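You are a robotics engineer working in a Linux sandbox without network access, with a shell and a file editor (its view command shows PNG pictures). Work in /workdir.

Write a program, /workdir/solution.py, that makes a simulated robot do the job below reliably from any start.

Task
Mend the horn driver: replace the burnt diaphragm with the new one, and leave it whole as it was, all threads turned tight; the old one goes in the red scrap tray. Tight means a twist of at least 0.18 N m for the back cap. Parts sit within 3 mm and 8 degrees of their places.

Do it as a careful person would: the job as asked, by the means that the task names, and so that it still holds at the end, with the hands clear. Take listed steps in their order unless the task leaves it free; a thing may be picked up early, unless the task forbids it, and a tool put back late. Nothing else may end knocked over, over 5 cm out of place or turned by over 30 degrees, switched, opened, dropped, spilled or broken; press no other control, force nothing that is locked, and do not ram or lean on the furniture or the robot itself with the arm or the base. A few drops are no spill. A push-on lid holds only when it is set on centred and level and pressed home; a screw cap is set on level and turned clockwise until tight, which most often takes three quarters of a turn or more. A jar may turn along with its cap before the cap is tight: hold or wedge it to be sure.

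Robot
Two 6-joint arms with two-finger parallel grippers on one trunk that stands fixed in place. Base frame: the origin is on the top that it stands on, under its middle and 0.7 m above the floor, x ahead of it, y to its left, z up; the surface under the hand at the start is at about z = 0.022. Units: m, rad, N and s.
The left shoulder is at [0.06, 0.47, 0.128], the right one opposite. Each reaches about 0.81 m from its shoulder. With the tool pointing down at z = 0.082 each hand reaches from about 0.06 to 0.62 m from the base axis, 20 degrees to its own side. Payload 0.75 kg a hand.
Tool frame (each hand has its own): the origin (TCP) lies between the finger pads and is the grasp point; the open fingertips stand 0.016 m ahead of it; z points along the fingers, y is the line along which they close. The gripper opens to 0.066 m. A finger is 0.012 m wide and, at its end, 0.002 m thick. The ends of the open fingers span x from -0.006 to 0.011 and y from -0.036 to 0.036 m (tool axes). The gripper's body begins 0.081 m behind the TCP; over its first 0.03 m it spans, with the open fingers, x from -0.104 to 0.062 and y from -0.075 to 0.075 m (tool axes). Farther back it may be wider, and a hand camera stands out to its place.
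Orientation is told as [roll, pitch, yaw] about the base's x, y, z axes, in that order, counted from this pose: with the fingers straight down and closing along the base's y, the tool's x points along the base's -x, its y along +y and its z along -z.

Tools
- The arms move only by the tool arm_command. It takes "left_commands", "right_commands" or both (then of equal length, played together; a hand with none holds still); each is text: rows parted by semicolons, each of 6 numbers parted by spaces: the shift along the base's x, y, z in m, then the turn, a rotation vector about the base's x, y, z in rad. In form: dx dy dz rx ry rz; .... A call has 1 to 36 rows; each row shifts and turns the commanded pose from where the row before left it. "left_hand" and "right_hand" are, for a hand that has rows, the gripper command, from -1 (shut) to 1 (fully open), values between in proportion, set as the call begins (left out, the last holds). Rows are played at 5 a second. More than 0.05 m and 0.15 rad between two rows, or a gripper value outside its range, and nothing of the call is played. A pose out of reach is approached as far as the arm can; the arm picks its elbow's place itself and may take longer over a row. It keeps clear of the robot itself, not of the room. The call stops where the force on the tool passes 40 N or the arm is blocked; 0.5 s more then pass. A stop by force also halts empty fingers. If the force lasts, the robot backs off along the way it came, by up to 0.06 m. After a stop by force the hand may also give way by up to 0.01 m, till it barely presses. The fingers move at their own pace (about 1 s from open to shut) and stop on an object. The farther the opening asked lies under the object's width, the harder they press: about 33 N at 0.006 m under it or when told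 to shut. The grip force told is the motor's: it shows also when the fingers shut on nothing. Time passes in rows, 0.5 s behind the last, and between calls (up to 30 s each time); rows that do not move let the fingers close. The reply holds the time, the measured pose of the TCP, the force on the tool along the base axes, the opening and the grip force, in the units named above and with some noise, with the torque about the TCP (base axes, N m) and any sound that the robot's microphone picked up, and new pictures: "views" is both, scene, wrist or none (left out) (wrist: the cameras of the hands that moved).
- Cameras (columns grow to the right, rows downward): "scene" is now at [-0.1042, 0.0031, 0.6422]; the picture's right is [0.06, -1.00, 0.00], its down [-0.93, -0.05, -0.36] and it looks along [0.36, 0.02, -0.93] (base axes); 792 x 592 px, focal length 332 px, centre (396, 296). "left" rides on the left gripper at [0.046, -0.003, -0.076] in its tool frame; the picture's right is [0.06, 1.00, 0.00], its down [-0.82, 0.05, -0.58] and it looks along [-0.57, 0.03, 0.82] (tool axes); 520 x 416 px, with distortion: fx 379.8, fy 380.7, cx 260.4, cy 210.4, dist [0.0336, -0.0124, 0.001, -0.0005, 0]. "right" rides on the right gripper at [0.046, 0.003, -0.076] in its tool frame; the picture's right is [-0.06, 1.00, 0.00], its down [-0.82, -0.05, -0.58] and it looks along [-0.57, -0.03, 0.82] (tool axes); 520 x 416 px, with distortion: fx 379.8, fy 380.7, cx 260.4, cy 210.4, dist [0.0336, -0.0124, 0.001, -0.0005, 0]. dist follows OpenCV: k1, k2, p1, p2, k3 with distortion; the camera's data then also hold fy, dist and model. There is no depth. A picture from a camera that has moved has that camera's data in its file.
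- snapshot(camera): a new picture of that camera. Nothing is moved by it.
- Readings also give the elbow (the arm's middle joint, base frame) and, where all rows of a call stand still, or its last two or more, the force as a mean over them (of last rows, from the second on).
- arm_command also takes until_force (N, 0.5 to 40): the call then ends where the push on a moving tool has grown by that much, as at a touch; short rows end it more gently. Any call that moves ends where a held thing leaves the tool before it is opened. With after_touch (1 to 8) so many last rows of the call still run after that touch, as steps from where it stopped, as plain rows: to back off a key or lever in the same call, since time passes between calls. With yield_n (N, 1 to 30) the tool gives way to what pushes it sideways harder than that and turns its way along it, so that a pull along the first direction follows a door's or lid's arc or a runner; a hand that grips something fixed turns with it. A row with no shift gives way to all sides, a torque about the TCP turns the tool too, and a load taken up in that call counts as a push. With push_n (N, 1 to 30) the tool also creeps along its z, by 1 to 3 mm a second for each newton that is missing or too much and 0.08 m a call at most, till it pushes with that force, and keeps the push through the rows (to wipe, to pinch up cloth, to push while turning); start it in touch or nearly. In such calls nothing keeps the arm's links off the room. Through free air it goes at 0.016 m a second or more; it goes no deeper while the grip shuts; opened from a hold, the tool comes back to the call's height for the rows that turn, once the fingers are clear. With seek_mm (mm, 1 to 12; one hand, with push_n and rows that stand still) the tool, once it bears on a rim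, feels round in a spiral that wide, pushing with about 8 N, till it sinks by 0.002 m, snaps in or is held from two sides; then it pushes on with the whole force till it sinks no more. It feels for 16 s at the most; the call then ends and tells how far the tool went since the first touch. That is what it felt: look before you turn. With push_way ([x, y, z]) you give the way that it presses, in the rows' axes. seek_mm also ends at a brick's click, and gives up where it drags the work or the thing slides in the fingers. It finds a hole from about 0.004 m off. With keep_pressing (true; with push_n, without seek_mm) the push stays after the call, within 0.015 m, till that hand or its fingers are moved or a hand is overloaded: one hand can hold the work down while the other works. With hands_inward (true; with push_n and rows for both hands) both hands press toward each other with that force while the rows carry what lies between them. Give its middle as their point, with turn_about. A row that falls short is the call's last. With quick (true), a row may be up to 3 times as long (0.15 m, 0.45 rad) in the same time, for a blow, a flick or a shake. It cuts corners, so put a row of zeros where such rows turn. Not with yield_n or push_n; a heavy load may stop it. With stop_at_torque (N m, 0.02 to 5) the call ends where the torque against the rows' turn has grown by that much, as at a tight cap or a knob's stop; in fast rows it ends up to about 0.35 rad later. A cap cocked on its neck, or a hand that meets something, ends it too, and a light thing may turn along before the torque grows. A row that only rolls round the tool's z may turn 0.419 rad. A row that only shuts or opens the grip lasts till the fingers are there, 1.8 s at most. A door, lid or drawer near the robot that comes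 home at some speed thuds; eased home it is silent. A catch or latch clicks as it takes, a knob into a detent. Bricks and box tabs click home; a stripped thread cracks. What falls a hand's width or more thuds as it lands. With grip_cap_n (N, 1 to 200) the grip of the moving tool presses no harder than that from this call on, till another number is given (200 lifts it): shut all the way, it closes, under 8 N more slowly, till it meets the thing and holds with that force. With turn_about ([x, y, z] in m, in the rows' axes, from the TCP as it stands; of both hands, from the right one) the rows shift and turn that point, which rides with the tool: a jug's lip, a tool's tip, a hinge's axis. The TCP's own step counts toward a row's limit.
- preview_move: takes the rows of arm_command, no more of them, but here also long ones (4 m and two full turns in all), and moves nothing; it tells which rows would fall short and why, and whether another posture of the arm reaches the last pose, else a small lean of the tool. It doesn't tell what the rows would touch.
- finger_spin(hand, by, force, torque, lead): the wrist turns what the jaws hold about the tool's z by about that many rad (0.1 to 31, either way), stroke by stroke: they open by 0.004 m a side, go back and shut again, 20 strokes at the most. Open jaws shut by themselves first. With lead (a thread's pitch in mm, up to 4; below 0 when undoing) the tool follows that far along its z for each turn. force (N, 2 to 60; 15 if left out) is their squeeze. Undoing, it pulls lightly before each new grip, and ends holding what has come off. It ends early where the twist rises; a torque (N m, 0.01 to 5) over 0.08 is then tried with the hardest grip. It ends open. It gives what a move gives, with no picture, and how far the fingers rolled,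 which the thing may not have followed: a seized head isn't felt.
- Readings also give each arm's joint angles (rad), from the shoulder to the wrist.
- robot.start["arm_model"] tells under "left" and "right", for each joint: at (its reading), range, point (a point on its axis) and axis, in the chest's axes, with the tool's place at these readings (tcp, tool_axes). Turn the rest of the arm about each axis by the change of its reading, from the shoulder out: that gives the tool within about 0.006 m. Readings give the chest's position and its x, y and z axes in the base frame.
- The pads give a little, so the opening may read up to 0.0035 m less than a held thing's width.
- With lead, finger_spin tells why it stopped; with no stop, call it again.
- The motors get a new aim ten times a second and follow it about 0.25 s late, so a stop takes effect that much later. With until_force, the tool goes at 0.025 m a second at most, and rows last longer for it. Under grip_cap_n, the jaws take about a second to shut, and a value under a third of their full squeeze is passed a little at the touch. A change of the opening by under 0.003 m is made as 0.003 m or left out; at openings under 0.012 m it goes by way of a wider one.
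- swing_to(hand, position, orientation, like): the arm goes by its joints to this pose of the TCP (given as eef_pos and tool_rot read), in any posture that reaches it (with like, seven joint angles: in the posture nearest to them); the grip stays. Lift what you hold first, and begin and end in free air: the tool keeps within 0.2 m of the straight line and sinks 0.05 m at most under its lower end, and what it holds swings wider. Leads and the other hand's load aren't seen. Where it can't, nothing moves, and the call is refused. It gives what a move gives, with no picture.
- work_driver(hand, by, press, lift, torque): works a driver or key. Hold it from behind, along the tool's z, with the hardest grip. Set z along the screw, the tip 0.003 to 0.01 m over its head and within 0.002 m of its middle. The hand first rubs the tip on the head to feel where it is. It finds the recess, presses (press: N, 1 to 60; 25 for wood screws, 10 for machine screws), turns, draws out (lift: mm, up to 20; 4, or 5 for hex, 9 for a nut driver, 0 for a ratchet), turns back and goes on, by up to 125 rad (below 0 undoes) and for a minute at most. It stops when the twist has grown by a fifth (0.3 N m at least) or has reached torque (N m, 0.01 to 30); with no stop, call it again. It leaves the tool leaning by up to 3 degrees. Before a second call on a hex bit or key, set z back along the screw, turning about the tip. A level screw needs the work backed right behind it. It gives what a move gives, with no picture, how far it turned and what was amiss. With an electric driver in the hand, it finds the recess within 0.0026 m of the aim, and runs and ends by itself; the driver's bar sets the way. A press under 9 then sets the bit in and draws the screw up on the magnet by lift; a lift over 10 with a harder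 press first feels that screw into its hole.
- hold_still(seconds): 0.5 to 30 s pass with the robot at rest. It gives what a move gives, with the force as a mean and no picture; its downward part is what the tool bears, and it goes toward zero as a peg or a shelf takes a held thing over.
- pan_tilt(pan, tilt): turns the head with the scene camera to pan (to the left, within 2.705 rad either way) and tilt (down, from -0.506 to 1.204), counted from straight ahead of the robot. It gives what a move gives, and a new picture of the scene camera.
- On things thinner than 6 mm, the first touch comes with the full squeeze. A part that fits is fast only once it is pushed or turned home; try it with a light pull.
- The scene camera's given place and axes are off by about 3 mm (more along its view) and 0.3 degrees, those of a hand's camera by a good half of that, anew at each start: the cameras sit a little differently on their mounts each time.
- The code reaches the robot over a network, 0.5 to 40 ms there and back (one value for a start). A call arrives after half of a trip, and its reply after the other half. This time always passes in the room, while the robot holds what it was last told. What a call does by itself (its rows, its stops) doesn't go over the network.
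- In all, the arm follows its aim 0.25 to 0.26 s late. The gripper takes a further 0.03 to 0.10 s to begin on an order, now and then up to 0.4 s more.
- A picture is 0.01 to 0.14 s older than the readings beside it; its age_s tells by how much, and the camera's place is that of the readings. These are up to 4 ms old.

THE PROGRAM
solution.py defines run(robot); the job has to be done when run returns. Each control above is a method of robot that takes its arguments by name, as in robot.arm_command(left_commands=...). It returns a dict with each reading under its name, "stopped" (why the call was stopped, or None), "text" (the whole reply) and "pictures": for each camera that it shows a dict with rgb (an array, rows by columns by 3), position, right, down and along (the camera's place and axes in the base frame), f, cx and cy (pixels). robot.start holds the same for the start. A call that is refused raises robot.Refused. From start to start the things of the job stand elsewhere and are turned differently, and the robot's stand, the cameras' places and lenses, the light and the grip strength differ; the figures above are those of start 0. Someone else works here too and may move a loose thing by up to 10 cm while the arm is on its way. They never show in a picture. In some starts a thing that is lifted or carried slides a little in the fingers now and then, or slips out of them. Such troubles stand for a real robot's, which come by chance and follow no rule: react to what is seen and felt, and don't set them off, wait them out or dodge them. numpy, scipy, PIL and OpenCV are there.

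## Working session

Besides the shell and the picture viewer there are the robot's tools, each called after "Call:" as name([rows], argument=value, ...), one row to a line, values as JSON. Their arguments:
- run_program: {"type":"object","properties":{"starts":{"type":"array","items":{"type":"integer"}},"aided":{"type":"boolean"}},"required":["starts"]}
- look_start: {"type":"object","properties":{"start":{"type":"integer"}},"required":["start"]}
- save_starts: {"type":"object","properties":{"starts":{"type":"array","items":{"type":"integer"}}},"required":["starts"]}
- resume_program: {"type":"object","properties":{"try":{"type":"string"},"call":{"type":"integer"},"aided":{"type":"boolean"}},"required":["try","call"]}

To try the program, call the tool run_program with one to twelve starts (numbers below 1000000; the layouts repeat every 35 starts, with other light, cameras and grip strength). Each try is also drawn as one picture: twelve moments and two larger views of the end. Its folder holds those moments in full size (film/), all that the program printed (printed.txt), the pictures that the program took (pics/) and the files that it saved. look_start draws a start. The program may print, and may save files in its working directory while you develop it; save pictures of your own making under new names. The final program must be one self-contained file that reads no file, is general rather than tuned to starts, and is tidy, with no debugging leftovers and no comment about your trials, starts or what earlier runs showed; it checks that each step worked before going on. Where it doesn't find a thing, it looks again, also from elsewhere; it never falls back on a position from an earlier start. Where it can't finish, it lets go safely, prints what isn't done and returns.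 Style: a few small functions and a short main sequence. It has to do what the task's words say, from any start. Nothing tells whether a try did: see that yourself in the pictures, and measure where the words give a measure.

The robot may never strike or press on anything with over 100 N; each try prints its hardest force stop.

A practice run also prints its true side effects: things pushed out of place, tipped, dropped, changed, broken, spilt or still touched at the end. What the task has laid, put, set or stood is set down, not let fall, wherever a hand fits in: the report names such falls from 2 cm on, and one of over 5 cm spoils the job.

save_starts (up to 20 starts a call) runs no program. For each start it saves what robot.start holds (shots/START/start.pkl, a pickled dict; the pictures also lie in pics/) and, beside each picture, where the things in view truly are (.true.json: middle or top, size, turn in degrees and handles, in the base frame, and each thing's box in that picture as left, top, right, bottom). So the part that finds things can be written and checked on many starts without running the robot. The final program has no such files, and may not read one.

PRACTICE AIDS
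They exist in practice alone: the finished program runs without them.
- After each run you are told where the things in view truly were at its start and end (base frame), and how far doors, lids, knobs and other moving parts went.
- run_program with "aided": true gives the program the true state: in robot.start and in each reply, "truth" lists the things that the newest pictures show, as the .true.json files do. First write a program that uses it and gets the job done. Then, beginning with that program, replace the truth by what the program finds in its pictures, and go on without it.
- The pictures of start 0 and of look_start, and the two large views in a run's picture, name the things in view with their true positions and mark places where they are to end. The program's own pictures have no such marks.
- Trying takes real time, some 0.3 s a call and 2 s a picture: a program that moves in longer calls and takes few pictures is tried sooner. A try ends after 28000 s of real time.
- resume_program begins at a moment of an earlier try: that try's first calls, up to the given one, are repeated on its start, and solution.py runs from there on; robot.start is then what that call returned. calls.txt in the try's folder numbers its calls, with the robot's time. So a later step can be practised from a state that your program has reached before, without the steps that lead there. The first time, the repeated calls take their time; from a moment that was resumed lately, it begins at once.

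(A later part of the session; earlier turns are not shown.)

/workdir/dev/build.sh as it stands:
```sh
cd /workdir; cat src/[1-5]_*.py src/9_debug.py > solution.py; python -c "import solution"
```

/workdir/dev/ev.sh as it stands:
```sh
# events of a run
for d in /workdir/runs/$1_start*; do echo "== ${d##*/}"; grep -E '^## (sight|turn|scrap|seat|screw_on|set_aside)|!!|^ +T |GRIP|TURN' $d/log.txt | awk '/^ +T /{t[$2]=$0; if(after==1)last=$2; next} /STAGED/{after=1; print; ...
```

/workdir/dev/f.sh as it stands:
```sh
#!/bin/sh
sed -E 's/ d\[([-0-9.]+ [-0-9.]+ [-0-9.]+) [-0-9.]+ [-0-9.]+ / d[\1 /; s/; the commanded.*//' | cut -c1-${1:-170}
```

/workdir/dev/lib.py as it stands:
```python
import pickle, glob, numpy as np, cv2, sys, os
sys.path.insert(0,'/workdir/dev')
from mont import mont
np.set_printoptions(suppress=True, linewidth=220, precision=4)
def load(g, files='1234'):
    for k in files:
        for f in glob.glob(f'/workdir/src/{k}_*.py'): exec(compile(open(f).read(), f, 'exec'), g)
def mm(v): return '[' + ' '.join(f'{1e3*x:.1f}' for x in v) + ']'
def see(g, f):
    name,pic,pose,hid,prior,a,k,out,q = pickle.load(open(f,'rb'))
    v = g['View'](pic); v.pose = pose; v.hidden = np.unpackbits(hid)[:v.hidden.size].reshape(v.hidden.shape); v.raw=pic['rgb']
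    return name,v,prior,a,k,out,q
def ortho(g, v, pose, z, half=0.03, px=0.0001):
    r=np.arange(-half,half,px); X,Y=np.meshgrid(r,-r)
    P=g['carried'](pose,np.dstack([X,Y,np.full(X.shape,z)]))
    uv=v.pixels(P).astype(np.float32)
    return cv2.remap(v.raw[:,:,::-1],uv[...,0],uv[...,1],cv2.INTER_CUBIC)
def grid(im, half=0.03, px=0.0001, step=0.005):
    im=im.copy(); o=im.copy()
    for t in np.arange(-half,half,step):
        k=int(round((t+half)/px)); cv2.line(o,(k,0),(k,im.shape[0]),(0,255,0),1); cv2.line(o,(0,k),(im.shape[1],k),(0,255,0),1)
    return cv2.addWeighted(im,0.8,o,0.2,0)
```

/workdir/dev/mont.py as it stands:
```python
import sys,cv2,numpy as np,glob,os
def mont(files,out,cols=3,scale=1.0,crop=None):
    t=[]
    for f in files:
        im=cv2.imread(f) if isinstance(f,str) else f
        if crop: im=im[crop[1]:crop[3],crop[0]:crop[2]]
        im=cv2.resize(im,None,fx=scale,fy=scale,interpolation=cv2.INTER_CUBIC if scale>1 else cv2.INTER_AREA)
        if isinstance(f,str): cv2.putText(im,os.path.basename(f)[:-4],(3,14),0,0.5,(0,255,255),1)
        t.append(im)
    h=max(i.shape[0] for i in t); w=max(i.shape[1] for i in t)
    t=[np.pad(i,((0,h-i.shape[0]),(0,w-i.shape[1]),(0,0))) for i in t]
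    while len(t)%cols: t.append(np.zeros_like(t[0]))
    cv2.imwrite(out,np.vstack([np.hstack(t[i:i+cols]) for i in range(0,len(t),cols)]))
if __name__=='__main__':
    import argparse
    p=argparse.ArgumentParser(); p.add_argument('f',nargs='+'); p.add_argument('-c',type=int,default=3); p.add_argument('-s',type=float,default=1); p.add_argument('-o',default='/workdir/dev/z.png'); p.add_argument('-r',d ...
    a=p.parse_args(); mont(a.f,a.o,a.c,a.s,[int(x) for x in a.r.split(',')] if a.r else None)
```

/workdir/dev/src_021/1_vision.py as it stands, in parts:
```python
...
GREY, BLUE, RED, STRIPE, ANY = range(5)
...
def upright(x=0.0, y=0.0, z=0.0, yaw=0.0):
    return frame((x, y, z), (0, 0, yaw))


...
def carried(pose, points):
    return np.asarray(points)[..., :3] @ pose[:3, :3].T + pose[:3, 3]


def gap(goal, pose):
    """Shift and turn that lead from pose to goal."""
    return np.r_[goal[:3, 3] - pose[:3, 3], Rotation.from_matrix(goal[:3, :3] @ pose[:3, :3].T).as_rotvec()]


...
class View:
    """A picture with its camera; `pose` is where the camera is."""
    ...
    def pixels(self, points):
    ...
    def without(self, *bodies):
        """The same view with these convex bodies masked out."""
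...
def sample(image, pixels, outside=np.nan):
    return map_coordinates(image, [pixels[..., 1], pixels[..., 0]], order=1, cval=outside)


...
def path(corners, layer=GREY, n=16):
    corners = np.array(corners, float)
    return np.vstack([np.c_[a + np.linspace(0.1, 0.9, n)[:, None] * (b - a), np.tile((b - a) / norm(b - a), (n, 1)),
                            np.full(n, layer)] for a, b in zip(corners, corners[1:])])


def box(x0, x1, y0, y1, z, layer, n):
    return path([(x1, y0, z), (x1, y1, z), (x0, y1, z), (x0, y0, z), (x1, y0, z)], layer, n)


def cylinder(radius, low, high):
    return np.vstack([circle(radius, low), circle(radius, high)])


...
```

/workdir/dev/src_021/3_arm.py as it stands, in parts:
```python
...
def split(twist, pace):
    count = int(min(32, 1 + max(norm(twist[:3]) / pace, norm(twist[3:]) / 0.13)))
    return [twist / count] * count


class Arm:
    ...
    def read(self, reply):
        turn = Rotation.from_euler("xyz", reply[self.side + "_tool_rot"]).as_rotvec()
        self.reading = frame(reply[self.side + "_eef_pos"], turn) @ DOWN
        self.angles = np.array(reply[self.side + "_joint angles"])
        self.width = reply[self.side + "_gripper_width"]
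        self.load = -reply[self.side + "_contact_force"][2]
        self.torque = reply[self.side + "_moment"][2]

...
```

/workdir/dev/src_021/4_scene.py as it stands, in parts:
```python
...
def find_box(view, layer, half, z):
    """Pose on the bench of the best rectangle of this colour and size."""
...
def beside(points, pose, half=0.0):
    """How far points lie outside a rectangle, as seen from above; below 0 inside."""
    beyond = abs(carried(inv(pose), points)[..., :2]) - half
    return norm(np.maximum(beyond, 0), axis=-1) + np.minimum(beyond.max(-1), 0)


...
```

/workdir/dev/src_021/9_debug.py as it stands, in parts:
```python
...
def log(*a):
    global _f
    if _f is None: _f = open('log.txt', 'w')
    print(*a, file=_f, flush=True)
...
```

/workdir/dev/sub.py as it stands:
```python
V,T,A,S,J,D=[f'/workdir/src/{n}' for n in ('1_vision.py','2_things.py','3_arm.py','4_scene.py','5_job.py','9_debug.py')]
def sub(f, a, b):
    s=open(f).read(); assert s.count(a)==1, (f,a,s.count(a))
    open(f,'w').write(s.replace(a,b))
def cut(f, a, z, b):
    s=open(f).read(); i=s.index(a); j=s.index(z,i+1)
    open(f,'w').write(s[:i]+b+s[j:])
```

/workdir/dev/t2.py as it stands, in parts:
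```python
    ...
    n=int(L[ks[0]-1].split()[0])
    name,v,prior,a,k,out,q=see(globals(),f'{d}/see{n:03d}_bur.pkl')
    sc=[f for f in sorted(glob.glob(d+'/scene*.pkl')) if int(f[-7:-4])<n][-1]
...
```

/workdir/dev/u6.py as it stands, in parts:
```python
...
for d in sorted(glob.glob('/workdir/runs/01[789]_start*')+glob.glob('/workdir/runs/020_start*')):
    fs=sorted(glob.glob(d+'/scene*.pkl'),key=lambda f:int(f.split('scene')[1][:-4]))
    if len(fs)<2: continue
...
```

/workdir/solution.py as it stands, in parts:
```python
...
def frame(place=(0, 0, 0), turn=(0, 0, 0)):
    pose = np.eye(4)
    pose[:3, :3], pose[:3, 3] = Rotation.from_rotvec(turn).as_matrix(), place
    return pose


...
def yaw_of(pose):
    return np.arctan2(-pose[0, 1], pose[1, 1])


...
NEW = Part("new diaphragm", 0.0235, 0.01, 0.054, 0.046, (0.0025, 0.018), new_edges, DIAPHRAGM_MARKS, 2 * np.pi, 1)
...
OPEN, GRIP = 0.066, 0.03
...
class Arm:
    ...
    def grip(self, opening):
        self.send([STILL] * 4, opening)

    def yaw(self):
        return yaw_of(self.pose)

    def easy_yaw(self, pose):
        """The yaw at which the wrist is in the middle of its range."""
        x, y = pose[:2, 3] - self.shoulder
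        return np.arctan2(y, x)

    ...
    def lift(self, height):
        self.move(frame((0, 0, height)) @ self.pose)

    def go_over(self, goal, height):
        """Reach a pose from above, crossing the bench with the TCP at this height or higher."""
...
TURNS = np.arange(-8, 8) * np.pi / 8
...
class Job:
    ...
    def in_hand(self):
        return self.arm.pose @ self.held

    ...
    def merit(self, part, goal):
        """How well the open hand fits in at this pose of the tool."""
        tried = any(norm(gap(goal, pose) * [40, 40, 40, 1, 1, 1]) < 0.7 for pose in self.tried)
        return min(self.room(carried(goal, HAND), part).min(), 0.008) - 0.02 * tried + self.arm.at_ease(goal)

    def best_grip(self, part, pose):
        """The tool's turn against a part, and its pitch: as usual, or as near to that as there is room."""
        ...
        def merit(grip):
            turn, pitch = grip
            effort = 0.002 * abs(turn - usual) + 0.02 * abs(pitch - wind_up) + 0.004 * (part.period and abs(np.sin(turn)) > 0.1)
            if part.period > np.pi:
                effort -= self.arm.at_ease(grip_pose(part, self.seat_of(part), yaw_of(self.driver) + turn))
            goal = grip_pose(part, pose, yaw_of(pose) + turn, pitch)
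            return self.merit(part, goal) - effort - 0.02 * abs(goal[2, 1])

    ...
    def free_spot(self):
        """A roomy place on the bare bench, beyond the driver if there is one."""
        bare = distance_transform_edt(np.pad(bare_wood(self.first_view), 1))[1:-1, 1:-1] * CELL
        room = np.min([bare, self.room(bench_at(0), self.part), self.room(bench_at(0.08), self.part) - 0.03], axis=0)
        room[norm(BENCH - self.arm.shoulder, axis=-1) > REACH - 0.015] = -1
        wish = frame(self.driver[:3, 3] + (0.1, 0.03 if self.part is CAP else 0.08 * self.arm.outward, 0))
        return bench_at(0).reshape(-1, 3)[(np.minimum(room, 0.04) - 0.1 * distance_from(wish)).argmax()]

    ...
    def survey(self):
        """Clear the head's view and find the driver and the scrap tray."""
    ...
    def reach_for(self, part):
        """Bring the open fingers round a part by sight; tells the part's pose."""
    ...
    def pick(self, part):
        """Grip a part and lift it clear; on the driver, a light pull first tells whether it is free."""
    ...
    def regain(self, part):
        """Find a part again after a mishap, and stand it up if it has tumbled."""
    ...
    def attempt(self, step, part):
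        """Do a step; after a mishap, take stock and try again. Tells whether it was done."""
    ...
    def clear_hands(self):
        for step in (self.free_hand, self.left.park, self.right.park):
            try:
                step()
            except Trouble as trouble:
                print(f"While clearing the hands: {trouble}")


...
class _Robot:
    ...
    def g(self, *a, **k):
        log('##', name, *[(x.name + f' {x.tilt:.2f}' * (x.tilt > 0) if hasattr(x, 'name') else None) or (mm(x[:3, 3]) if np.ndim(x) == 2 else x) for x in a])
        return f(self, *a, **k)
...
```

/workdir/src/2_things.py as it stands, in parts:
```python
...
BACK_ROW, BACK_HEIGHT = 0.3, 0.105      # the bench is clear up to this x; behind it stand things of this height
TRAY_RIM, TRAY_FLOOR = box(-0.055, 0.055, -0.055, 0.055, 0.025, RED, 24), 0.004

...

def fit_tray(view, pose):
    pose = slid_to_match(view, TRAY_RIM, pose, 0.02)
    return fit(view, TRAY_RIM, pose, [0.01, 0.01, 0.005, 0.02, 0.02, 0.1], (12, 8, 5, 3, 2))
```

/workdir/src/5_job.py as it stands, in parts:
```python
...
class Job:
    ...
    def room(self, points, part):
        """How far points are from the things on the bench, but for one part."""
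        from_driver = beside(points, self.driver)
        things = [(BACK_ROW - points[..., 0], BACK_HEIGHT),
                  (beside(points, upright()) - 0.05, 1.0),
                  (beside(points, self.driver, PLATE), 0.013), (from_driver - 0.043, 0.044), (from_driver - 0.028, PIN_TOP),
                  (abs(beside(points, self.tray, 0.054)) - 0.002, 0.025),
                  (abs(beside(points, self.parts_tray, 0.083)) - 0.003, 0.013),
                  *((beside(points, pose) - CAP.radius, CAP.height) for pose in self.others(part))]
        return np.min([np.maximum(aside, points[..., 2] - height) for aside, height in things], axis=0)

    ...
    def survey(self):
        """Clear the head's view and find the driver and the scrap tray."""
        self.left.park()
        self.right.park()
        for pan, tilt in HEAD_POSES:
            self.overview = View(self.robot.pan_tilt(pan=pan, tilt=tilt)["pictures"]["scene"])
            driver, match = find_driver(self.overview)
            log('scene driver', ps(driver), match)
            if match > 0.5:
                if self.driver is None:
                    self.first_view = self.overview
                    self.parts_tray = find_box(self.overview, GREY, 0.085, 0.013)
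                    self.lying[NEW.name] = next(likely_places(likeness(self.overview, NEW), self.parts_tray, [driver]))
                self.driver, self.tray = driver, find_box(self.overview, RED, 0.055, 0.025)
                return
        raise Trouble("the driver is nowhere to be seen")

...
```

View /workdir/dev/z.png

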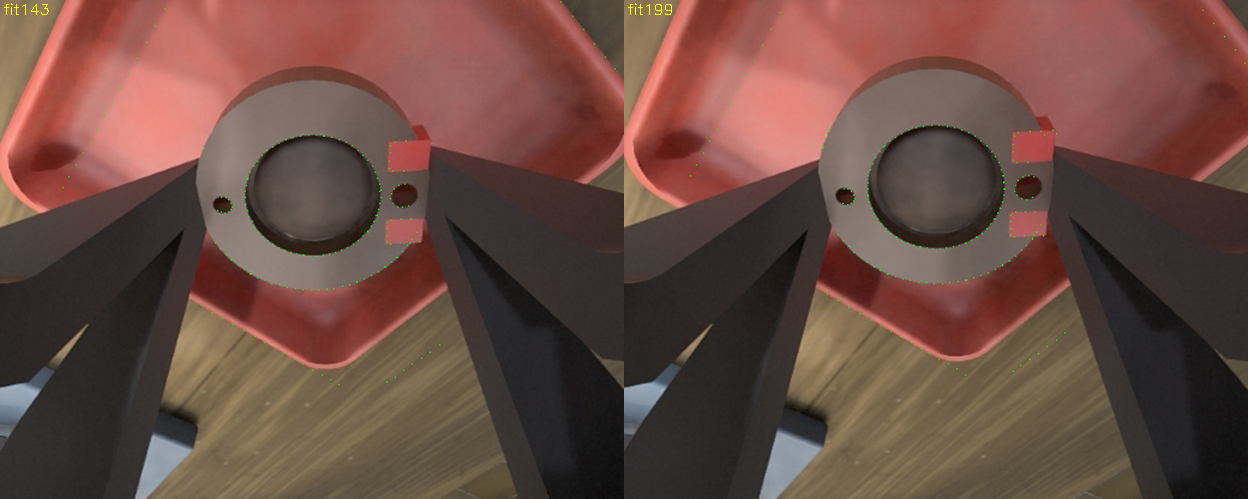

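```bash
cd /workdir; cat > /tmp/e.py <<'E'
import sys; sys.path.insert(0,'/workdir/dev')
from sub import *
s=open(T).read(); i=s.index('def fit_tray'); 
open(T,'w').write(s[:i]+'''def fit_tray(view, pose):
    """Pose of the scrap tray near the one given, and how well it covers what is red in the picture."""
    row = np.arange(-45, 46) * 0.002
    points = np.array(list(product(row, row, [TRAY_HEIGHT])))
    points = points[sample(view.hidden, view.pixels(carried(pose, points)), 1) == 0]
    redness = sample(view.layers[RED] / (view.layers[GREY] + 0.1), view.pixels(carried(pose, points)), 0)

    def match(shift):
        return np.nan_to_num(np.corrcoef(redness, abs(points[:, :2] - shift).max(1) < TRAY_HALF)[0, 1])

    shift = max(product(row[abs(row) < 0.021], repeat=2), key=match)
    return pose @ upright(*shift), match(shift)
''')
sub(T,'TRAY_RIM, TRAY_FLOOR = box(-0.055, 0.055, -0.055, 0.055, 0.025, RED, 24), 0.004','TRAY_HALF, TRAY_HEIGHT, TRAY_FLOOR = 0.055, 0.025, 0.004')
sub(J,'find_box(self.overview, RED, 0.055, 0.025)','find_box(self.overview, RED, TRAY_HALF, TRAY_HEIGHT)')
sub(J,'(abs(beside(points, self.tray, 0.054)) - 0.002, 0.025)','(abs(beside(points, self.tray, TRAY_HALF)) - 0.002, TRAY_HEIGHT)')
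E
python /tmp/e.py; cat > /tmp/a.py <<'E'
import sys,time,re; sys.path.insert(0,'/workdir/dev')
from lib import *
load(globals(),'12345')
for d in sorted(glob.glob('runs/01[89]_start*')+glob.glob('runs/02*_start*')):
    L=open(d+'/log.txt').read().split('\n')
    for i,l in enumerate(L):
        if l.startswith('   TRAY'):
            n=int(L[i-1].split()[0]); sc=[f for f in sorted(glob.glob(d+'/scene*.pkl')) if int(f[-7:-4])<n]
            if not sc: continue
            tray=find_box(View(pickle.load(open(sc[-1],'rb'))),RED,TRAY_HALF,TRAY_HEIGHT)
            name,v,prior,a,k,out,q=see(globals(),f'{d}/see{n:03d}_bur.pkl')
            v=v.without(carried(out,cylinder(0.0245,0,0.01)))
            p,m=fit_tray(v,tray)
            far=[fit_tray(v,tray@upright(*s))[1] for s in ((0.035,0),(0,0.05),(-0.06,0.06))]
            print(d[5:],n,f'{m:.2f}',mm(gap(p,tray)[:2]),'old',l[8:12],l[l.index('['):][:12],'moved',np.round(far,2))
E
python /tmp/a.py 2>&1 | cut -c1-120
```

```text
018_start13 185 0.89 [1.9 -0.6] old 1.0  [1.1 -0.9 -0 moved [0.7  0.52 0.25]
018_start15 159 0.90 [1.7 -1.1] old 1.0  [2.0 -0.9 0. moved [0.7  0.5  0.23]
018_start21 143 0.92 [1.7 -3.6] old 1.0  [1.1 -3.4 -0 moved [0.55 0.57 0.26]
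018_start22 168 0.92 [3.5 -2.7] old 1.0  [3.4 -3.0 -0 moved [0.59 0.36 0.33]
018_start23 261 0.89 [2.2 -1.8] old 0.97 [2.7 1.3 -1. moved [0.56 0.6  0.25]
018_start24 145 0.92 [0.3 -2.0] old 1.0  [0.2 -2.2 -0 moved [0.58 0.32 0.35]
018_start6 136 0.90 [1.7 -2.3] old 1.0  [1.9 -2.3 -0 moved [0.66 0.6  0.28]
018_start7 184 0.91 [3.3 -3.1] old 1.0  [1.7 -1.3 -1 moved [0.7  0.5  0.31]
021_start25 466 0.90 [1.9 -2.1] old 1.0  [0.5 -1.8 0. moved [0.45 0.71 0.22]
021_start26 332 0.92 [1.6 -1.2] old 1.0  [1.6 -0.6 -0 moved [0.35 0.65 0.19]
021_start27 275 0.90 [1.1 1.7] old 1.0  [0.2 1.4 -1. moved [0.72 0.5  0.24]
022_start28 144 0.88 [4.0 0.0] old 1.0  [3.3 0.5 0.2 moved [0.29 0.37 0.08]
022_start29 145 0.90 [1.3 -2.5] old 1.0  [0.9 -2.4 -0 moved [0.65 0.58 0.22]
022_start30 148 0.90 [0.0 0.0] old 0.97 [-0.1 -0.1 - moved [0.69 0.59 0.21]
022_start31 143 0.89 [2.0 -0.1] old 0.63 [-13.0 -0.9  moved [0.45 0.65 0.32]
022_start31 199 0.89 [1.9 -2.1] old 0.53 [-12.1 -0.2  moved [0.48 0.63 0.3 ]
022_start31 256 0.90 [3.8 -2.3] old 0.57 [-12.6 -2.6  moved [0.51 0.62 0.3 ]
022_start31 319 0.90 [1.9 -2.1] old 0.54 [-12.8 -2.0  moved [0.51 0.64 0.28]
022_start31 386 0.84 [8.1 1.4] old 0.47 [-8.0 -2.3 - moved [ 0.59  0.59 -0.07]
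022_start32 130 0.88 [1.8 -0.9] old 1.0  [-1.0 -0.5 - moved [0.69 0.51 0.31]
022_start33 140 0.92 [-0.1 -6.3] old 1.0  [-1.1 -4.7 - moved [0.69 0.35 0.26]
022_start34 145 0.90 [2.4 1.5] old 1.0  [1.7 1.8 -0. moved [0.51 0.7  0.26]
022_start40 147 0.90 [0.4 -6.3] old 1.0  [-0.6 -2.4 - moved [0.47 0.5  0.16]
022_start41 175 0.91 [0.0 0.0] old 1.0  [-0.4 -0.6 0 moved [0.68 0.63 0.17]
022_start43 158 0.91 [3.7 -5.1] old 1.0  [2.8 -2.8 -1 moved [0.59 0.43 0.4 ]
022_start54 148 0.89 [-2.0 -4.0] old 1.0  [-0.9 -3.4 - moved [ 0.55  0.33 -0.03]
022_start60 154 0.90 [1.9 -2.1] old 1.0  [0.6 -1.6 0. moved [0.46 0.71 0.22]
```

```bash
cd /workdir; cat > dev/margins.py <<'E'
import sys,glob,re,numpy as np
rows={}
for pat in sys.argv[1:]:
  for d in sorted(glob.glob(f'/workdir/runs/{pat}_start*')):
    ctx=''
    for l in open(d+'/log.txt'):
        if l.startswith('## '): ctx=l.split()[1]
        m=re.match(r'\s+(\d+) see (\w+)\D*?(\S*) q (\S+)',l)
        if m and ctx!='sightings': rows.setdefault(m.group(2),[]).append((float(m.group(4)),d.split('/')[-1].replace('_start','/'),int(m.group(1))))
        if l.startswith('scene driver'): rows.setdefault('scene',[]).append((round(float(l.split()[-1]),2),d.split('/')[-1].replace('_start','/'),0))
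for k,v in rows.items():
    q=np.array([x[0] for x in v]); print(k,len(v),'pct1,5,50',np.percentile(q,[1,5,50]).round(2)); print('   ',' '.join(f'{a}:{b}#{c}' for a,b,c in sorted(v)[:14]))
E
python dev/margins.py 018 022; for d in runs/022*; do echo ${d##*/} $(grep -c LINEUP $d/log.txt) $(grep -c DOWN $d/log.txt) $(grep -c ' lag' $d/log.txt) $(grep SEATED $d/log.txt | awk '{print $2,$3,$4"]"}') $(grep ' CAP ' $d/log.txt | awk '{printf "%.1f ", $2*1000}'); done
```

```text
scene 36 pct1,5,50 [0.81 0.82 0.87]
    0.81:018/22#0 0.81:022/32#0 0.83:022/40#0 0.84:018/24#0 0.84:018/7#0 0.84:022/28#0 0.84:022/31#0 0.85:018/21#0 0.85:022/30#0 0.85:022/41#0 0.86:018/23#0 0.86:018/6#0 0.86:022/29#0 0.86:022/34#0
driver 671 pct1,5,50 [0.7  0.74 0.85]
    0.61:018/23#382 0.67:018/13#39 0.67:022/33#22 0.69:018/22#308 0.69:022/32#294 0.69:022/43#319 0.7:018/21#261 0.7:022/41#78 0.72:018/13#29 0.72:018/24#45 0.72:022/30#23 0.72:022/31#20 0.72:022/31#130 0.72:022/33#126
back 498 pct1,5,50 [0.79 0.81 0.9 ]
    0.75:018/13#385 0.78:022/30#360 0.78:022/33#251 0.78:022/34#252 0.78:022/54#69 0.79:018/22#388 0.79:018/23#459 0.79:022/33#353 0.79:022/34#248 0.79:022/41#270 0.8:018/22#308 0.8:022/28#241 0.8:022/33#262 0.8:022/40#74
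clamp 289 pct1,5,50 [0.76 0.81 0.96]
    0.08:018/23#182 0.24:018/6#194 0.75:018/21#233 0.76:022/29#231 0.77:022/40#236 0.77:022/60#277 0.79:022/28#234 0.79:022/30#245 0.8:018/23#354 0.8:022/28#90 0.8:022/34#241 0.81:018/15#267 0.81:018/23#140 0.81:022/33#87
burnt 140 pct1,5,50 [0.78 0.8  0.87]
    0.78:018/6#124 0.78:022/29#133 0.78:022/33#126 0.79:018/13#173 0.79:018/15#142 0.79:022/31#188 0.79:022/60#137 0.8:018/15#146 0.8:018/22#147 0.8:022/30#128 0.8:022/31#130 0.8:022/31#186 0.8:022/40#133 0.8:022/41#163
new 179 pct1,5,50 [0.78 0.83 0.88]
    0.0:018/7#204 0.73:022/40#197 0.79:018/7#271 0.8:022/34#199 0.82:018/13#233 0.82:022/33#203 0.83:018/13#230 0.83:018/15#195 0.83:018/15#214 0.83:018/15#217 0.83:018/24#187 0.83:018/6#180 0.83:022/28#199 0.83:022/40#200
022_start28 4 3 0 [-0.0 -0.4 0.0] [0.4 0.4 0.5] [-0.1 0.1 1.0] 44.6 46.3 47.8 49.8 50.3 49.0 47.3 45.6
022_start29 3 3 0 [-0.1 -0.3 0.2] [0.4 0.5 0.1] [-0.1 0.1 0.5] 44.9 46.6 48.4 50.1 50.6 49.5 47.6 46.0
022_start30 3 4 0 [0.1 0.0 -0.1] [0.3 -0.3 0.3] [-0.2 0.3 0.8] 44.6 46.5 48.0 49.7 50.4 49.2 47.4 45.8
022_start31 0 0 0 45.0 46.4 48.3 49.9
022_start32 4 3 0 [0.2 -0.0 0.1] [0.2 0.5 -0.2] [-0.4 0.6 0.5] 44.9 46.7 48.3 50.0 50.8 49.5 47.8 46.0
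022_start33 5 3 0 [0.6 -0.4 0.2] [0.2 0.4 0.2] [-0.2 0.4 0.9] 45.1 46.5 48.4 50.0 50.7 49.2 47.6 46.0
022_start34 4 3 0 [-0.1 0.2 -0.1] [0.8 0.4 0.1] [-0.4 0.5 0.4] 44.8 46.6 48.3 50.0 50.9 49.4 47.6 46.1
022_start40 4 4 0 [0.3 -0.4 0.2] [0.2 0.5 0.5] [0.0 0.1 0.7] 44.3 46.6 48.1 49.8 50.2 49.3 47.7 45.8
022_start41 3 3 0 [-0.1 -0.3 0.3] [0.1 0.4 0.5] [-0.4 0.6 1.2] 44.7 46.6 48.0 49.9 50.3 49.0 47.4 45.6
022_start43 7 4 0 [0.2 -0.5 0.1] [0.4 0.3 0.1] [-0.4 0.4 0.6] 44.9 46.7 48.3 50.1 50.7 49.2 47.5 46.0
022_start54 9 5 0 [0.3 0.2 0.5] [0.2 -0.4 -0.0] [-0.3 0.5 0.3] 45.0 46.7 48.3 50.0 50.6 49.5 47.7 45.9
022_start60 6 3 0 [0.3 -0.5 0.0] [0.4 0.4 -0.3] [-0.5 0.6 0.3] 44.7 46.7 48.4 49.9 50.8 49.4 47.8 46.1
```

```bash
cd /workdir; for d in runs/01[678]_start* runs/022_start*; do awk -v d=${d##*/} '/^## (pick|screw_on|scrap|seat|set_aside)/{c=$2" "$3} /^[0-9]+ [0-9]+s/{last=$0} /TROUBLE.*(left the tool|slipped)/{split(last,a,"->"); print d, c, substr(a[1],1,45), substr(a[2],1,24)}' $d/log.txt; done; ls -d runs/01[678]_start* runs/022_start* | wc -l
```

```text
017_start13 pick back 80 129s r d[0.1 0.0 35.0 0.0 -0.2 -0.7]   [140.7 -48.9 125.4] [-5
017_start13 pick back 139 212s r d[118.4 -57.9 3.8 2.6 -1.5 -308.8]  [255.3 -108.6 134.1] [-
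017_start15 pick back 79 130s r d[-0.1 0.0 35.0 0.1 0.4 1.4]   [135.6 -46.7 122.2] [10
017_start19 pick back 791 1119s r d[2.3 1.3 -18.9 -25.0 13.9 -3.8]   [257.2 -113.2 81.1] [20
017_start19 pick back 820 1159s r d[0.0 0.0 69.2 1.1 1.8 3.5]   [254.7 -112.5 119.7] [1
017_start6 pick back 79 128s r d[118.2 -48.5 2.9 7.2 2.2 -300.2]   [245.6 -92.9 135.0] [-9
017_start7 pick back 77 126s r d[0.0 0.0 35.0 0.0 0.1 0.3]   [141.8 -48.1 141.5] [2.
018_start13 pick back 75 120s r d[0.1 0.0 27.0 -0.1 -0.2 -0.8]   [140.8 -48.7 136.7] [-9
018_start23 pick back 80 128s r d[0.1 0.0 27.0 0.0 -0.5 -1.9]   [140.9 -41.8 140.5] [-2
018_start23 pick clamp 154 231s r d[119.9 43.3 3.2 32.4 -0.5 -980.6]  [252.2 -0.6 111.6] [-43
018_start7 pick back 65 108s r d[0.0 0.0 27.0 0.0 -0.1 -0.2]   [142.8 -50.3 129.3] [4.
022_start32 pick back 247 360s r d[-0.2 0.1 30.0 0.8 1.0 3.7]   [238.1 0.2 76.5] [42.5 
022_start41 pick back 67 113s r d[0.1 0.0 27.0 -0.1 -0.7 -2.2]   [143.6 -49.2 136.8] [-2
42
```

```bash
cd /workdir; cat > dev/test_flip.py <<'E'

# ================================================================ practice only: flip a diaphragm to see its underside
def flip(job, part):
    bg = job.best_grip
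    job.best_grip = lambda p, pose: (bg(p, pose)[0], 0.5)
    job.pick(part); job.best_grip = bg
    arm = job.arm; spot = job.free_spot()
    job.held = job.held @ upright(yaw=arm.yaw() - yaw_of(job.in_hand()))
    ways = [frame(spot + (-0.02, 0, 0.07)) @ upright(yaw=arm.easy_yaw(frame(spot)) + t) @ frame(turn=(0, -1.95, 0)) @ inv(job.held) for t in TURNS]
    goal = max(ways, key=lambda g: job.merit(part, g) + 0.001 * g[0, 2])
    log('FLIP', job.merit(part, goal))
    arm.go_over(goal, 0.16); arm.grip(OPEN); job.lying[part.name], job.part = frame(spot), None
    arm.lift(0.06)
def _run(robot):
    job = Job(robot); job.survey()
    flip(job, NEW)
    try: job.regain(NEW); job.reach_for(NEW)
    except Trouble as t: log('!!', t)
    job.clear_hands()
E
sh dev/build.sh; cat dev/test_flip.py >> solution.py
```

```text
(no output)
```

Call:
run_program(starts=[29,30], aided=true)

```text
start 29: the program crashed; ended at 60 s after 37 calls; force stops 0; side effects: none; picture: runs/023_start29/film.png
truly, at the start (base frame, m): new diaphragm middle [0.186, 0.194, 0.01], turned -79.0 degrees; back cap middle [0.14, 0.0, 0.067], turned -90.0 degrees; scrap top [0.127, -0.153, 0.004], turned -107.0 degrees; radio volume knob middle [0.341, 0.16, 0.106], turned to 0.0 degrees (shut 0.0, open 270.0); radio tuning knob middle [0.341, 0.183, 0.106], turned to 0.0 degrees (shut 0.0, open 270.0); radio tone knob middle [0.341, 0.206, 0.106], turned to 0.0 degrees (shut 0.0, open 270.0); radio mode slider middle [0.34, 0.245, 0.104], slid to 0.0 (shut 0.0, open 0.012); terminal tag middle [0.364, -0.032, 0.051], turned -40.0 degrees; short cream wire middle [0.409, -0.049, 0.051], turned -90.0 degrees; black speaker wire middle [0.409, -0.192, 0.024]; red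 speaker wire middle [0.409, -0.196, 0.024]; amplifier board middle [0.356, 0.047, 0.066], turned -90.0 degrees; subwoofer cabinet middle [0.407, -0.323, 0.109], turned -54.0 degrees; three-inch woofer middle [0.399, -0.006, 0.067], turned -78.0 degrees; blue amplifier lead middle [0.401, 0.059, 0.054]; portable radio middle [0.365, 0.246, 0.057], turned -90.0 degrees
truly, at the end (base frame, m): new diaphragm middle [0.156, 0.264, 0.01], turned -78.0 degrees; back cap middle [0.14, 0.0, 0.067], turned -90.0 degrees; scrap top [0.127, -0.153, 0.004], turned -107.0 degrees; white parts tray middle [0.144, 0.224, 0.007], turned -79.0 degrees; radio tuning knob middle [0.341, 0.183, 0.106], turned to 0.0 degrees (shut 0.0, open 270.0); radio tone knob middle [0.341, 0.206, 0.106], turned to 0.0 degrees (shut 0.0, open 270.0); radio volume knob middle [0.341, 0.16, 0.106], turned to 0.0 degrees (shut 0.0, open 270.0); portable radio middle [0.365, 0.246, 0.057], turned -90.0 degrees; horn driver magnet middle [0.14, 0.0, 0.036], turned -90.0 degrees; amplifier board middle [0.356, 0.047, 0.066], turned -90.0 degrees; left bench drawer middle [0.125, 0.37, -0.103], slid to 0.0 (shut 0.0, open 0.28); blue cable hank middle [0.433, 0.306, 0.062], turned -90.0 degrees; black rubber strip middle [0.248, -0.299, 0.002], turned -89.0 degrees; red scrap tray middle [0.127, -0.153, 0.013], turned -107.0 degrees; terminal tag middle [0.364, -0.032, 0.051], turned -40.0 degrees; pink repair ticket middle [0.29, -0.288, 0.001], its own corners [[0.301, -0.252, 0.0], [0.252, -0.287, 0.0], [0.279, -0.324, 0.0], [0.327, -0.289, 0.0]], 100% lying open
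truly, parts that move: radio volume knob turns from 0 (shut) to 270 (open) degrees: 0 at the start, 0 to 0 on the way, 0 at the end; radio tuning knob turns from 0 (shut) to 270 (open) degrees: 0 at the start, 0 to 0 on the way, 0 at the end; radio tone knob turns from 0 (shut) to 270 (open) degrees: 0 at the start, 0 to 0 on the way, 0 at the end; radio mode slider slides from 0 (shut) to 12 (open) mm: 0 at the start, 0 to 0 on the way, 0 at the end; left bench drawer slides from 0 (shut) to 280 (open) mm: 0 at the start, 0 to 0 on the way, 0 at the end
Traceback (most recent call last):
  File "solution.py", line 1222, in run
    try: _run(_Robot(robot))
         ~~~~^^^^^^^^^^^^^^^
  File "solution.py", line 1239, in _run
    flip(job, NEW)
    ~~~~^^^^^^^^^^
  File "solution.py", line 1229, in flip
    job.pick(part); job.best_grip = bg
    ~~~~~~~~^^^^^^
  File "solution.py", line 1205, in g
    return f(self, *a, **k)
  File "solution.py", line 892, in pick
    pose = self.reach_for(part)
  File "solution.py", line 877, in reach_for
    pose = look_from(above, 0.004)
  File "solution.py", line 865, in look_from
    self.lying[part.name] = self.see(view, part, pose, reach, depth=0.01, tilt=0.04)
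                            ~~~~~~~~^^^^^^^^^^^^^^^^^^^^^^^^^^^^^^^^^^^^^^^^^^^^^^^^
  File "solution.py", line 813, in see
    raise Trouble(f"the {part.name} is not where it should be")
<run_path>.Trouble: the new diaphragm is not where it should be

start 30: the program crashed; ended at 72 s after 46 calls; force stops 0; side effects: hd new is still touched; picture: runs/023_start30/film.png
truly, at the start (base frame, m): new diaphragm middle [0.195, 0.141, 0.01], turned -77.0 degrees; back cap middle [0.14, -0.05, 0.067], turned -90.0 degrees; scrap top [0.12, -0.222, 0.004], turned -98.0 degrees; radio volume knob middle [0.341, 0.11, 0.106], turned to 0.0 degrees (shut 0.0, open 270.0); subwoofer cabinet middle [0.407, -0.373, 0.109], turned -54.0 degrees; amplifier board middle [0.356, -0.003, 0.066], turned -90.0 degrees; radio tuning knob middle [0.341, 0.133, 0.106], turned to 0.0 degrees (shut 0.0, open 270.0); radio tone knob middle [0.341, 0.156, 0.106], turned to 0.0 degrees (shut 0.0, open 270.0); three-inch woofer middle [0.399, -0.056, 0.067], turned -78.0 degrees; blue amplifier lead middle [0.401, 0.009, 0.054]; terminal tag middle [0.364, -0.082, 0.051], turned -40.0 degrees; red speaker wire middle [0.409, -0.246, 0.024]; black speaker wire middle [0.409, -0.242, 0.024]; square speaker box middle [0.405, -0.047, 0.026], turned -90.0 degrees; small transformer middle [0.468, -0.007, 0.063], turned -132.0 degrees; pink repair ticket middle [0.29, -0.338, 0.001], its own corners [[0.301, -0.302, 0.0], [0.252, -0.337, 0.0], [0.279, -0.374, 0.0], [0.327, -0.339, 0.0]], 100% lying open
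truly, at the end (base frame, m): new diaphragm middle [0.202, 0.06, 0.166], turned 0.0 degrees; back cap middle [0.14, -0.05, 0.067], turned -90.0 degrees; scrap top [0.12, -0.222, 0.004], turned -98.0 degrees; radio volume knob middle [0.341, 0.11, 0.106], turned to 0.0 degrees (shut 0.0, open 270.0); radio tuning knob middle [0.341, 0.133, 0.106], turned to 0.0 degrees (shut 0.0, open 270.0); radio tone knob middle [0.341, 0.156, 0.106], turned to 0.0 degrees (shut 0.0, open 270.0); horn driver magnet middle [0.14, -0.05, 0.036], turned -90.0 degrees; white parts tray middle [0.151, 0.172, 0.007], turned -77.0 degrees; amplifier board middle [0.356, -0.003, 0.066], turned -90.0 degrees; portable radio middle [0.365, 0.196, 0.057], turned -90.0 degrees; terminal tag middle [0.364, -0.082, 0.051], turned -40.0 degrees; three-inch woofer middle [0.399, -0.056, 0.067], turned -78.0 degrees; red scrap tray middle [0.12, -0.222, 0.013], turned -98.0 degrees; square speaker box middle [0.405, -0.047, 0.026], turned -90.0 degrees; black rubber strip middle [0.248, -0.349, 0.002], turned -89.0 degrees; pink repair ticket middle [0.29, -0.338, 0.001], its own corners [[0.301, -0.302, 0.0], [0.252, -0.337, 0.0], [0.279, -0.374, 0.0], [0.327, -0.339, 0.0]], 100% lying open
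truly, parts that move: radio volume knob turns from 0 (shut) to 270 (open) degrees: 0 at the start, 0 to 0 on the way, 0 at the end; radio tuning knob turns from 0 (shut) to 270 (open) degrees: 0 at the start, 0 to 0 on the way, 0 at the end; radio tone knob turns from 0 (shut) to 270 (open) degrees: 0 at the start, 0 to 0 on the way, 0 at the end; left bench drawer slides from 0 (shut) to 280 (open) mm: 0 at the start, 0 to 0 on the way, 0 at the end
Traceback (most recent call last):
  File "solution.py", line 1222, in run
    try: _run(_Robot(robot))
         ~~~~^^^^^^^^^^^^^^^
  File "solution.py", line 1239, in _run
    flip(job, NEW)
    ~~~~^^^^^^^^^^
  File "solution.py", line 1235, in flip
    arm.go_over(goal, 0.16); arm.grip(OPEN); job.lying[part.name], job.part = frame(spot), None
    ~~~~~~~~~~~^^^^^^^^^^^^
  File "solution.py", line 551, in go_over
    self.settle(goal, 3)
    ~~~~~~~~~~~^^^^^^^^^
  File "solution.py", line 1212, in _st
    _settle(self, goal, tries); log('   miss', mm(gap(goal, self.pose)), 'at', mm(self.pose[:3, 3]))
    ~~~~~~~^^^^^^^^^^^^^^^^^^^
  File "solution.py", line 498, in settle
    raise Trouble("the hand is blocked")
<run_path>.Trouble: the hand is blocked
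```

```bash
cd /workdir; tail -22 runs/023_start29/log.txt | sh dev/f.sh 140; echo; tail -12 runs/023_start30/log.txt | cut -c1-250
```

```text
21 38s l d[1.0 -0.5 -17.5 3.8] -> [192.0 188.9 85.4] [124.6 462.1] 1.297 F 2.7 -1.1 -1.5 Mz -0.07 w 0.0659 0.0 
22 39s l d[0.2 0.8 -0.1 1.3] -> [192.9 189.3 86.3] [123.1 464.3] 1.293 F 0.8 -1.2 -1.3 Mz 0.03 w 0.0659 0.1 
23 40s l d[-0.8 0.4 -0.1 1.5] -> [190.7 190.7 85.9] [134.1 459.4] 1.293 F 0.1 -0.8 0.0 Mz -0.04 w 0.0659 0.1 
   miss [1.5 -1.0 -0.2 -1.7 -2.3 2.4] at [190.7 190.7 85.9]
   24 see new diaphragm q 0.93 [187.6 197.6 -1.1] tilt[-37.9 -45.7] yaw 0.121 moved [-3.0 13.7 -9.9]
   GRIP -3.02 -3.14 0.5 1.004
25 44s l d[0.0 0.0 64.1 0.0] -> [191.9 191.1 151.3] [127.2 467.7] 1.297 F -1.2 -0.1 -0.2 Mz 0.02 w 0.0659 0.0 
26 47s l d[0.0 0.0 0.0 -3735.5] -> [191.3 191.0 149.9] [135.4 461.0] -3.04 F -2.0 3.2 -1.3 Mz 0.06 w 0.0659 0.0 
27 49s l d[-9.7 5.9 0.1 87.6] -> [184.0 197.9 150.3] [-473.6 -55.4] -3.044 F -0.4 2.6 -0.9 Mz -0.06 w 0.0659 0.1 
28 50s l d[0.1 1.7 2.7 0.3] -> [184.1 197.7 150.3] [-477.1 -55.8] -3.044 F 0.8 -1.4 -1.8 Mz 0.01 w 0.0659 0.0 
29 51s l d[-2.5 -0.8 -64.6 19.1] -> [180.2 195.8 93.0] [-478.5 -38.0] -3.004 F 1.2 -0.9 1.8 Mz 0.09 w 0.0659 0.1 
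30 52s l d[0.7 -1.7 6.0 3.3] -> [179.6 196.0 92.2] [-474.6 -40.1] -3.009 F 0.4 0.3 -1.3 Mz -0.01 w 0.0659 0.0 
31 54s l d[2.0 0.9 -16.4 -0.6] -> [182.9 196.0 76.5] [-477.8 -56.9] -3.019 F -0.7 1.3 -1.2 Mz -0.07 w 0.0659 0.0 
32 55s l d[-1.3 0.8 -0.9 -0.5] -> [182.6 197.6 75.7] [-476.4 -61.1] -3.014 F -0.3 0.5 -1.2 Mz 0.01 w 0.0659 0.0 
33 56s l d[-1.1 -0.5 0.0 -4.0] -> [181.8 196.2 75.9] [-479.7 -55.5] -3.016 F 0.0 -4.4 -1.1 Mz 0.07 w 0.0659 0.1 
   miss [-0.2 0.7 -0.2 3.9 4.5 -2.2] at [181.8 196.2 75.9]
   34 see new diaphragm q 0.92 [190.8 183.5 9.1] tilt[-42.6 -1.6] yaw 0.114 moved [3.2 -14.1 10.2]
35 59s l d[3.0 -13.3 -30.0 -13.3] -> [183.8 184.7 44.9] [-475.6 -52.9] -3.037 F -0.8 -0.8 -1.3 Mz 0.05 w 0.0659 0.0 
      T new diaphragm [0.156, 0.264, 0.01] -78.0 0
36 60s l d[1.0 -1.8 1.2 2.8] -> [184.9 182.9 46.1] [-475.9 -50.3] -3.03 F -0.7 0.0 -1.6 Mz 0.06 w 0.0659 0.0 
   miss [-0.1 -0.1 -0.1 2.7 -0.7 4.0] at [184.9 182.9 46.1]
   37 see new diaphragm q 0.01 [191.3 187.8 9.3] tilt[-42.5 -1.6] yaw 2.022 moved [0.5 4.3 0.2]

      T new diaphragm [0.202, 0.063, 0.15] -13.0 83
42 69s l d[0.8 -0.6 8.8 -18.2 -6.5 0.6] -> [202.6 72.8 164.5] [-263.9 784.7] -1.457 F 0.6 -4.0 -0.9 Mz -0.07 w 0.0455 27.8 
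      T new diaphragm [0.201, 0.061, 0.157] -8.0 85
43 70s l d[3.1 -18.4 -84.9 -462.2 -54.9 65.6] -> [202.6 72.3 165.0] [-266.7 788.3] -1.442 F 0.9 -4.7 -0.2 Mz -0.09 w 0.0455 28.8  left hand out of reach, approached as far as the arm can: row 1 (row 1: the arm can't take that pose from this posture; 
      T new diaphragm [0.201, 0.06, 0.159] -6.0 85
44 70s l d[0.7 -0.5 8.9 -18.5 -6.4 0.3] -> [202.3 72.3 171.7] [-269.2 798.8] -1.461 F 0.4 -3.7 -1.6 Mz 0.01 w 0.0455 28.1 
      T new diaphragm [0.201, 0.06, 0.166] -2.0 86
45 72s l d[3.4 -17.9 -102.1 -436.0 -47.7 63.0] -> [201.6 72.6 170.9] [-268.2 799.2] -1.455 F 1.6 -1.5 0.2 Mz -0.07 w 0.0455 28.2  left hand out of reach, approached as far as the arm can: row 2 (row 2: the arm can't take that pose from this posture; 
      T new diaphragm [0.2, 0.06, 0.165] -1.0 87
   lag [4.1 -18.2 -101.3]
46 72s l d[-4.1 18.3 101.3 0.0 0.0 0.0] -> [203.0 73.1 171.3] [-268.5 800.0] -1.45 F 1.9 -2.8 0.0 Mz 0.09 w 0.0455 28.5  left hand out of reach, approached as far as the arm can: row 1 (row 1: the arm can't take that pose from this posture; short by 
      T new diaphragm [0.202, 0.06, 0.166] 0.0 87
```

```bash
cd /workdir; cat > dev/test_flip.py <<'E'

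# ================================================================ practice only: flip a diaphragm to see its underside
def _flip(job, part):
    job.best_grip = lambda p, pose: (Job.best_grip(job, p, pose)[0], 0.6)
    try: job.pick(part)
    finally: del job.best_grip
    arm = job.arm; spot = job.free_spot()
    job.held = job.held @ upright(yaw=arm.yaw() - yaw_of(job.in_hand()))
    ways = [(a, frame(spot + (-0.0, 0, 0.045)) @ upright(yaw=arm.easy_yaw(frame(spot)) + t) @ frame(turn=(0, -a, 0)) @ inv(job.held)) for t in TURNS if abs(np.sin(t)) > 0.5 for a in (1.6, 1.7, 1.8, 1.9)]
    a, goal = max(ways, key=lambda w: job.merit(part, w[1]) + 0.01 * w[0])
    log('FLIP', a, job.merit(part, goal))
    arm.go_over(goal, 0.16); arm.grip(OPEN); job.lying[part.name], job.part = frame(spot), None
    arm.lift(0.06)
def _run(robot):
    job = Job(robot)
    if job.attempt(lambda part: _flip(job, part), NEW):
        try: job.regain(NEW); job.reach_for(NEW)
        except Trouble as t: log('!!', t)
    job.clear_hands()
E
sh dev/build.sh; cat dev/test_flip.py >> solution.py
```

```text
(no output)
```

Call:
run_program(starts=[30], aided=true)

```text
start 30: the program ran to its end; ended at 230 s after 145 calls; force stops 0; side effects: none; picture: runs/024_start30/film.png
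truly, at the start (base frame, m): new diaphragm middle [0.195, 0.141, 0.01], turned -77.0 degrees; back cap middle [0.14, -0.05, 0.067], turned -90.0 degrees; scrap top [0.12, -0.222, 0.004], turned -98.0 degrees; radio volume knob middle [0.341, 0.11, 0.106], turned to 0.0 degrees (shut 0.0, open 270.0); subwoofer cabinet middle [0.407, -0.373, 0.109], turned -54.0 degrees; amplifier board middle [0.356, -0.003, 0.066], turned -90.0 degrees; radio tuning knob middle [0.341, 0.133, 0.106], turned to 0.0 degrees (shut 0.0, open 270.0); radio tone knob middle [0.341, 0.156, 0.106], turned to 0.0 degrees (shut 0.0, open 270.0); three-inch woofer middle [0.399, -0.056, 0.067], turned -78.0 degrees; blue amplifier lead middle [0.401, 0.009, 0.054]; terminal tag middle [0.364, -0.082, 0.051], turned -40.0 degrees; red speaker wire middle [0.409, -0.246, 0.024]; black speaker wire middle [0.409, -0.242, 0.024]; square speaker box middle [0.405, -0.047, 0.026], turned -90.0 degrees; small transformer middle [0.468, -0.007, 0.063], turned -132.0 degrees; pink repair ticket middle [0.29, -0.338, 0.001], its own corners [[0.301, -0.302, 0.0], [0.252, -0.337, 0.0], [0.279, -0.374, 0.0], [0.327, -0.339, 0.0]], 100% lying open
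truly, at the end (base frame, m): new diaphragm middle [0.229, 0.023, 0.024], turned 68.0 degrees; back cap middle [0.14, -0.05, 0.067], turned -90.0 degrees; scrap top [0.12, -0.222, 0.004], turned -98.0 degrees; radio tone knob middle [0.341, 0.156, 0.106], turned to 0.0 degrees (shut 0.0, open 270.0); radio tuning knob middle [0.341, 0.133, 0.106], turned to 0.0 degrees (shut 0.0, open 270.0); red scrap tray middle [0.12, -0.222, 0.013], turned -98.0 degrees; white parts tray middle [0.152, 0.173, 0.007], turned -77.0 degrees; radio volume knob middle [0.341, 0.11, 0.106], turned to 0.0 degrees (shut 0.0, open 270.0); black rubber strip middle [0.248, -0.349, 0.002], turned -89.0 degrees; portable radio middle [0.365, 0.196, 0.057], turned -90.0 degrees; pink repair ticket middle [0.29, -0.338, 0.001], its own corners [[0.301, -0.302, 0.0], [0.252, -0.337, 0.0], [0.279, -0.374, 0.0], [0.327, -0.339, 0.0]], 100% lying open; subwoofer cabinet middle [0.407, -0.373, 0.109], turned -54.0 degrees; horn driver magnet middle [0.14, -0.05, 0.036], turned -90.0 degrees; blue cable hank middle [0.433, 0.256, 0.062], turned -90.0 degrees; terminal tag middle [0.364, -0.082, 0.051], turned -40.0 degrees; new four-inch woofer middle [0.31, 0.45, 0.024], turned -90.0 degrees
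truly, parts that move: radio volume knob turns from 0 (shut) to 270 (open) degrees: 0 at the start, 0 to 0 on the way, 0 at the end; radio tuning knob turns from 0 (shut) to 270 (open) degrees: 0 at the start, 0 to 0 on the way, 0 at the end; radio tone knob turns from 0 (shut) to 270 (open) degrees: 0 at the start, 0 to 0 on the way, 0 at the end; left bench drawer slides from 0 (shut) to 280 (open) mm: 0 at the start, 0 to 0 on the way, 0 at the end; right bench drawer slides from 0 (shut) to 280 (open) mm: 0 at the start, 0 to 0 on the way, 0 at the end
new diaphragm: the hand is blocked
```

```bash
cd /workdir; d=runs/024_start30; grep -E '^##|!!|FLIP|GRIP' $d/log.txt | cut -c1-100 | tail -22; grep -B9 -m1 'hand is blocked' $d/log.txt | cut -c1-200; grep ' T new' $d/log.txt | tail -3; python dev/mont.py $(ls $d/fit*.png | tail -6) -c 3 -s 0.9
```

```text
!! TROUBLE the hand is blocked
## free_hand
## regain new diaphragm
## survey
## find new diaphragm
## sightings new diaphragm [191.2 134.6 -1.6]
## sightings new diaphragm [162.0 202.0 0.0]
## pick new diaphragm
   GRIP -2.87 -3.14 0.6 1.008
   GRIP -2.88 -3.14 0.6 1.008
FLIP 1.7 1.008
## regain new diaphragm
## survey
## find new diaphragm
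## sightings new diaphragm [232.0 38.0 0.0]
## sightings new diaphragm [238.0 28.0 0.0]
## sightings new diaphragm [232.0 126.0 0.0]
## sightings new diaphragm [230.0 -2.0 0.0]
## sightings new diaphragm [174.0 -2.0 0.0]
## sightings new diaphragm [141.1 -46.8 0.0]
!! the new diaphragm is nowhere to be seen
## free_hand
28 44s l d[-0.2 -0.1 -30.7 1.2 1.5 -3.4] -> [191.8 125.1 54.6] [-61.5 -544.6] -1.665 F -0.1 -0.9 2.5 Mz 0.0 w 0.0661 0.1 
29 45s l d[0.8 -2.3 7.2 -18.2 -4.9 -0.1] -> [191.7 125.4 54.7] [-61.7 -547.1] -1.674 F -0.2 0.2 -1.0 Mz -0.04 w 0.0661 0.1 
      T new diaphragm [0.159, 0.193, 0.01] -75.0 0
30 47s l d[-1.2 2.6 -20.0 17.5 1.8 1.8] -> [191.7 124.9 39.8] [-60.2 -541.3] -1.687 F 1.5 -1.4 9.4 Mz -0.04 w 0.0661 0.0 
31 49s l d[-0.9 3.2 -5.1 25.6 -3.5 16.5] -> [190.4 125.3 40.6] [-57.1 -544.2] -1.679 F 1.4 1.7 14.2 Mz -0.19 w 0.0661 0.1 
   lag [-0.7 5.9 -11.1]
32 50s l d[0.1 2.7 -5.9 21.9 -0.8 12.7] -> [191.0 125.3 41.2] [-50.5 -550.9] -1.693 F 0.9 3.9 23.2 Mz -0.35 w 0.0661 0.1 
   lag [-1.2 8.7 -17.7]
33 51s l d[1.2 -8.7 17.7 0.0 0.0 0.0] -> [190.5 126.9 47.8] [-44.6 -587.9] -1.694 F -2.7 11.6 7.3 Mz -0.48 w 0.0661 0.0 
!! TROUBLE the hand is blocked
      T new diaphragm [0.229, 0.027, 0.05] 69.0 101
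      T new diaphragm [0.227, 0.028, 0.049] 69.0 100
      T new diaphragm [0.229, 0.023, 0.024] 68.0 90
```

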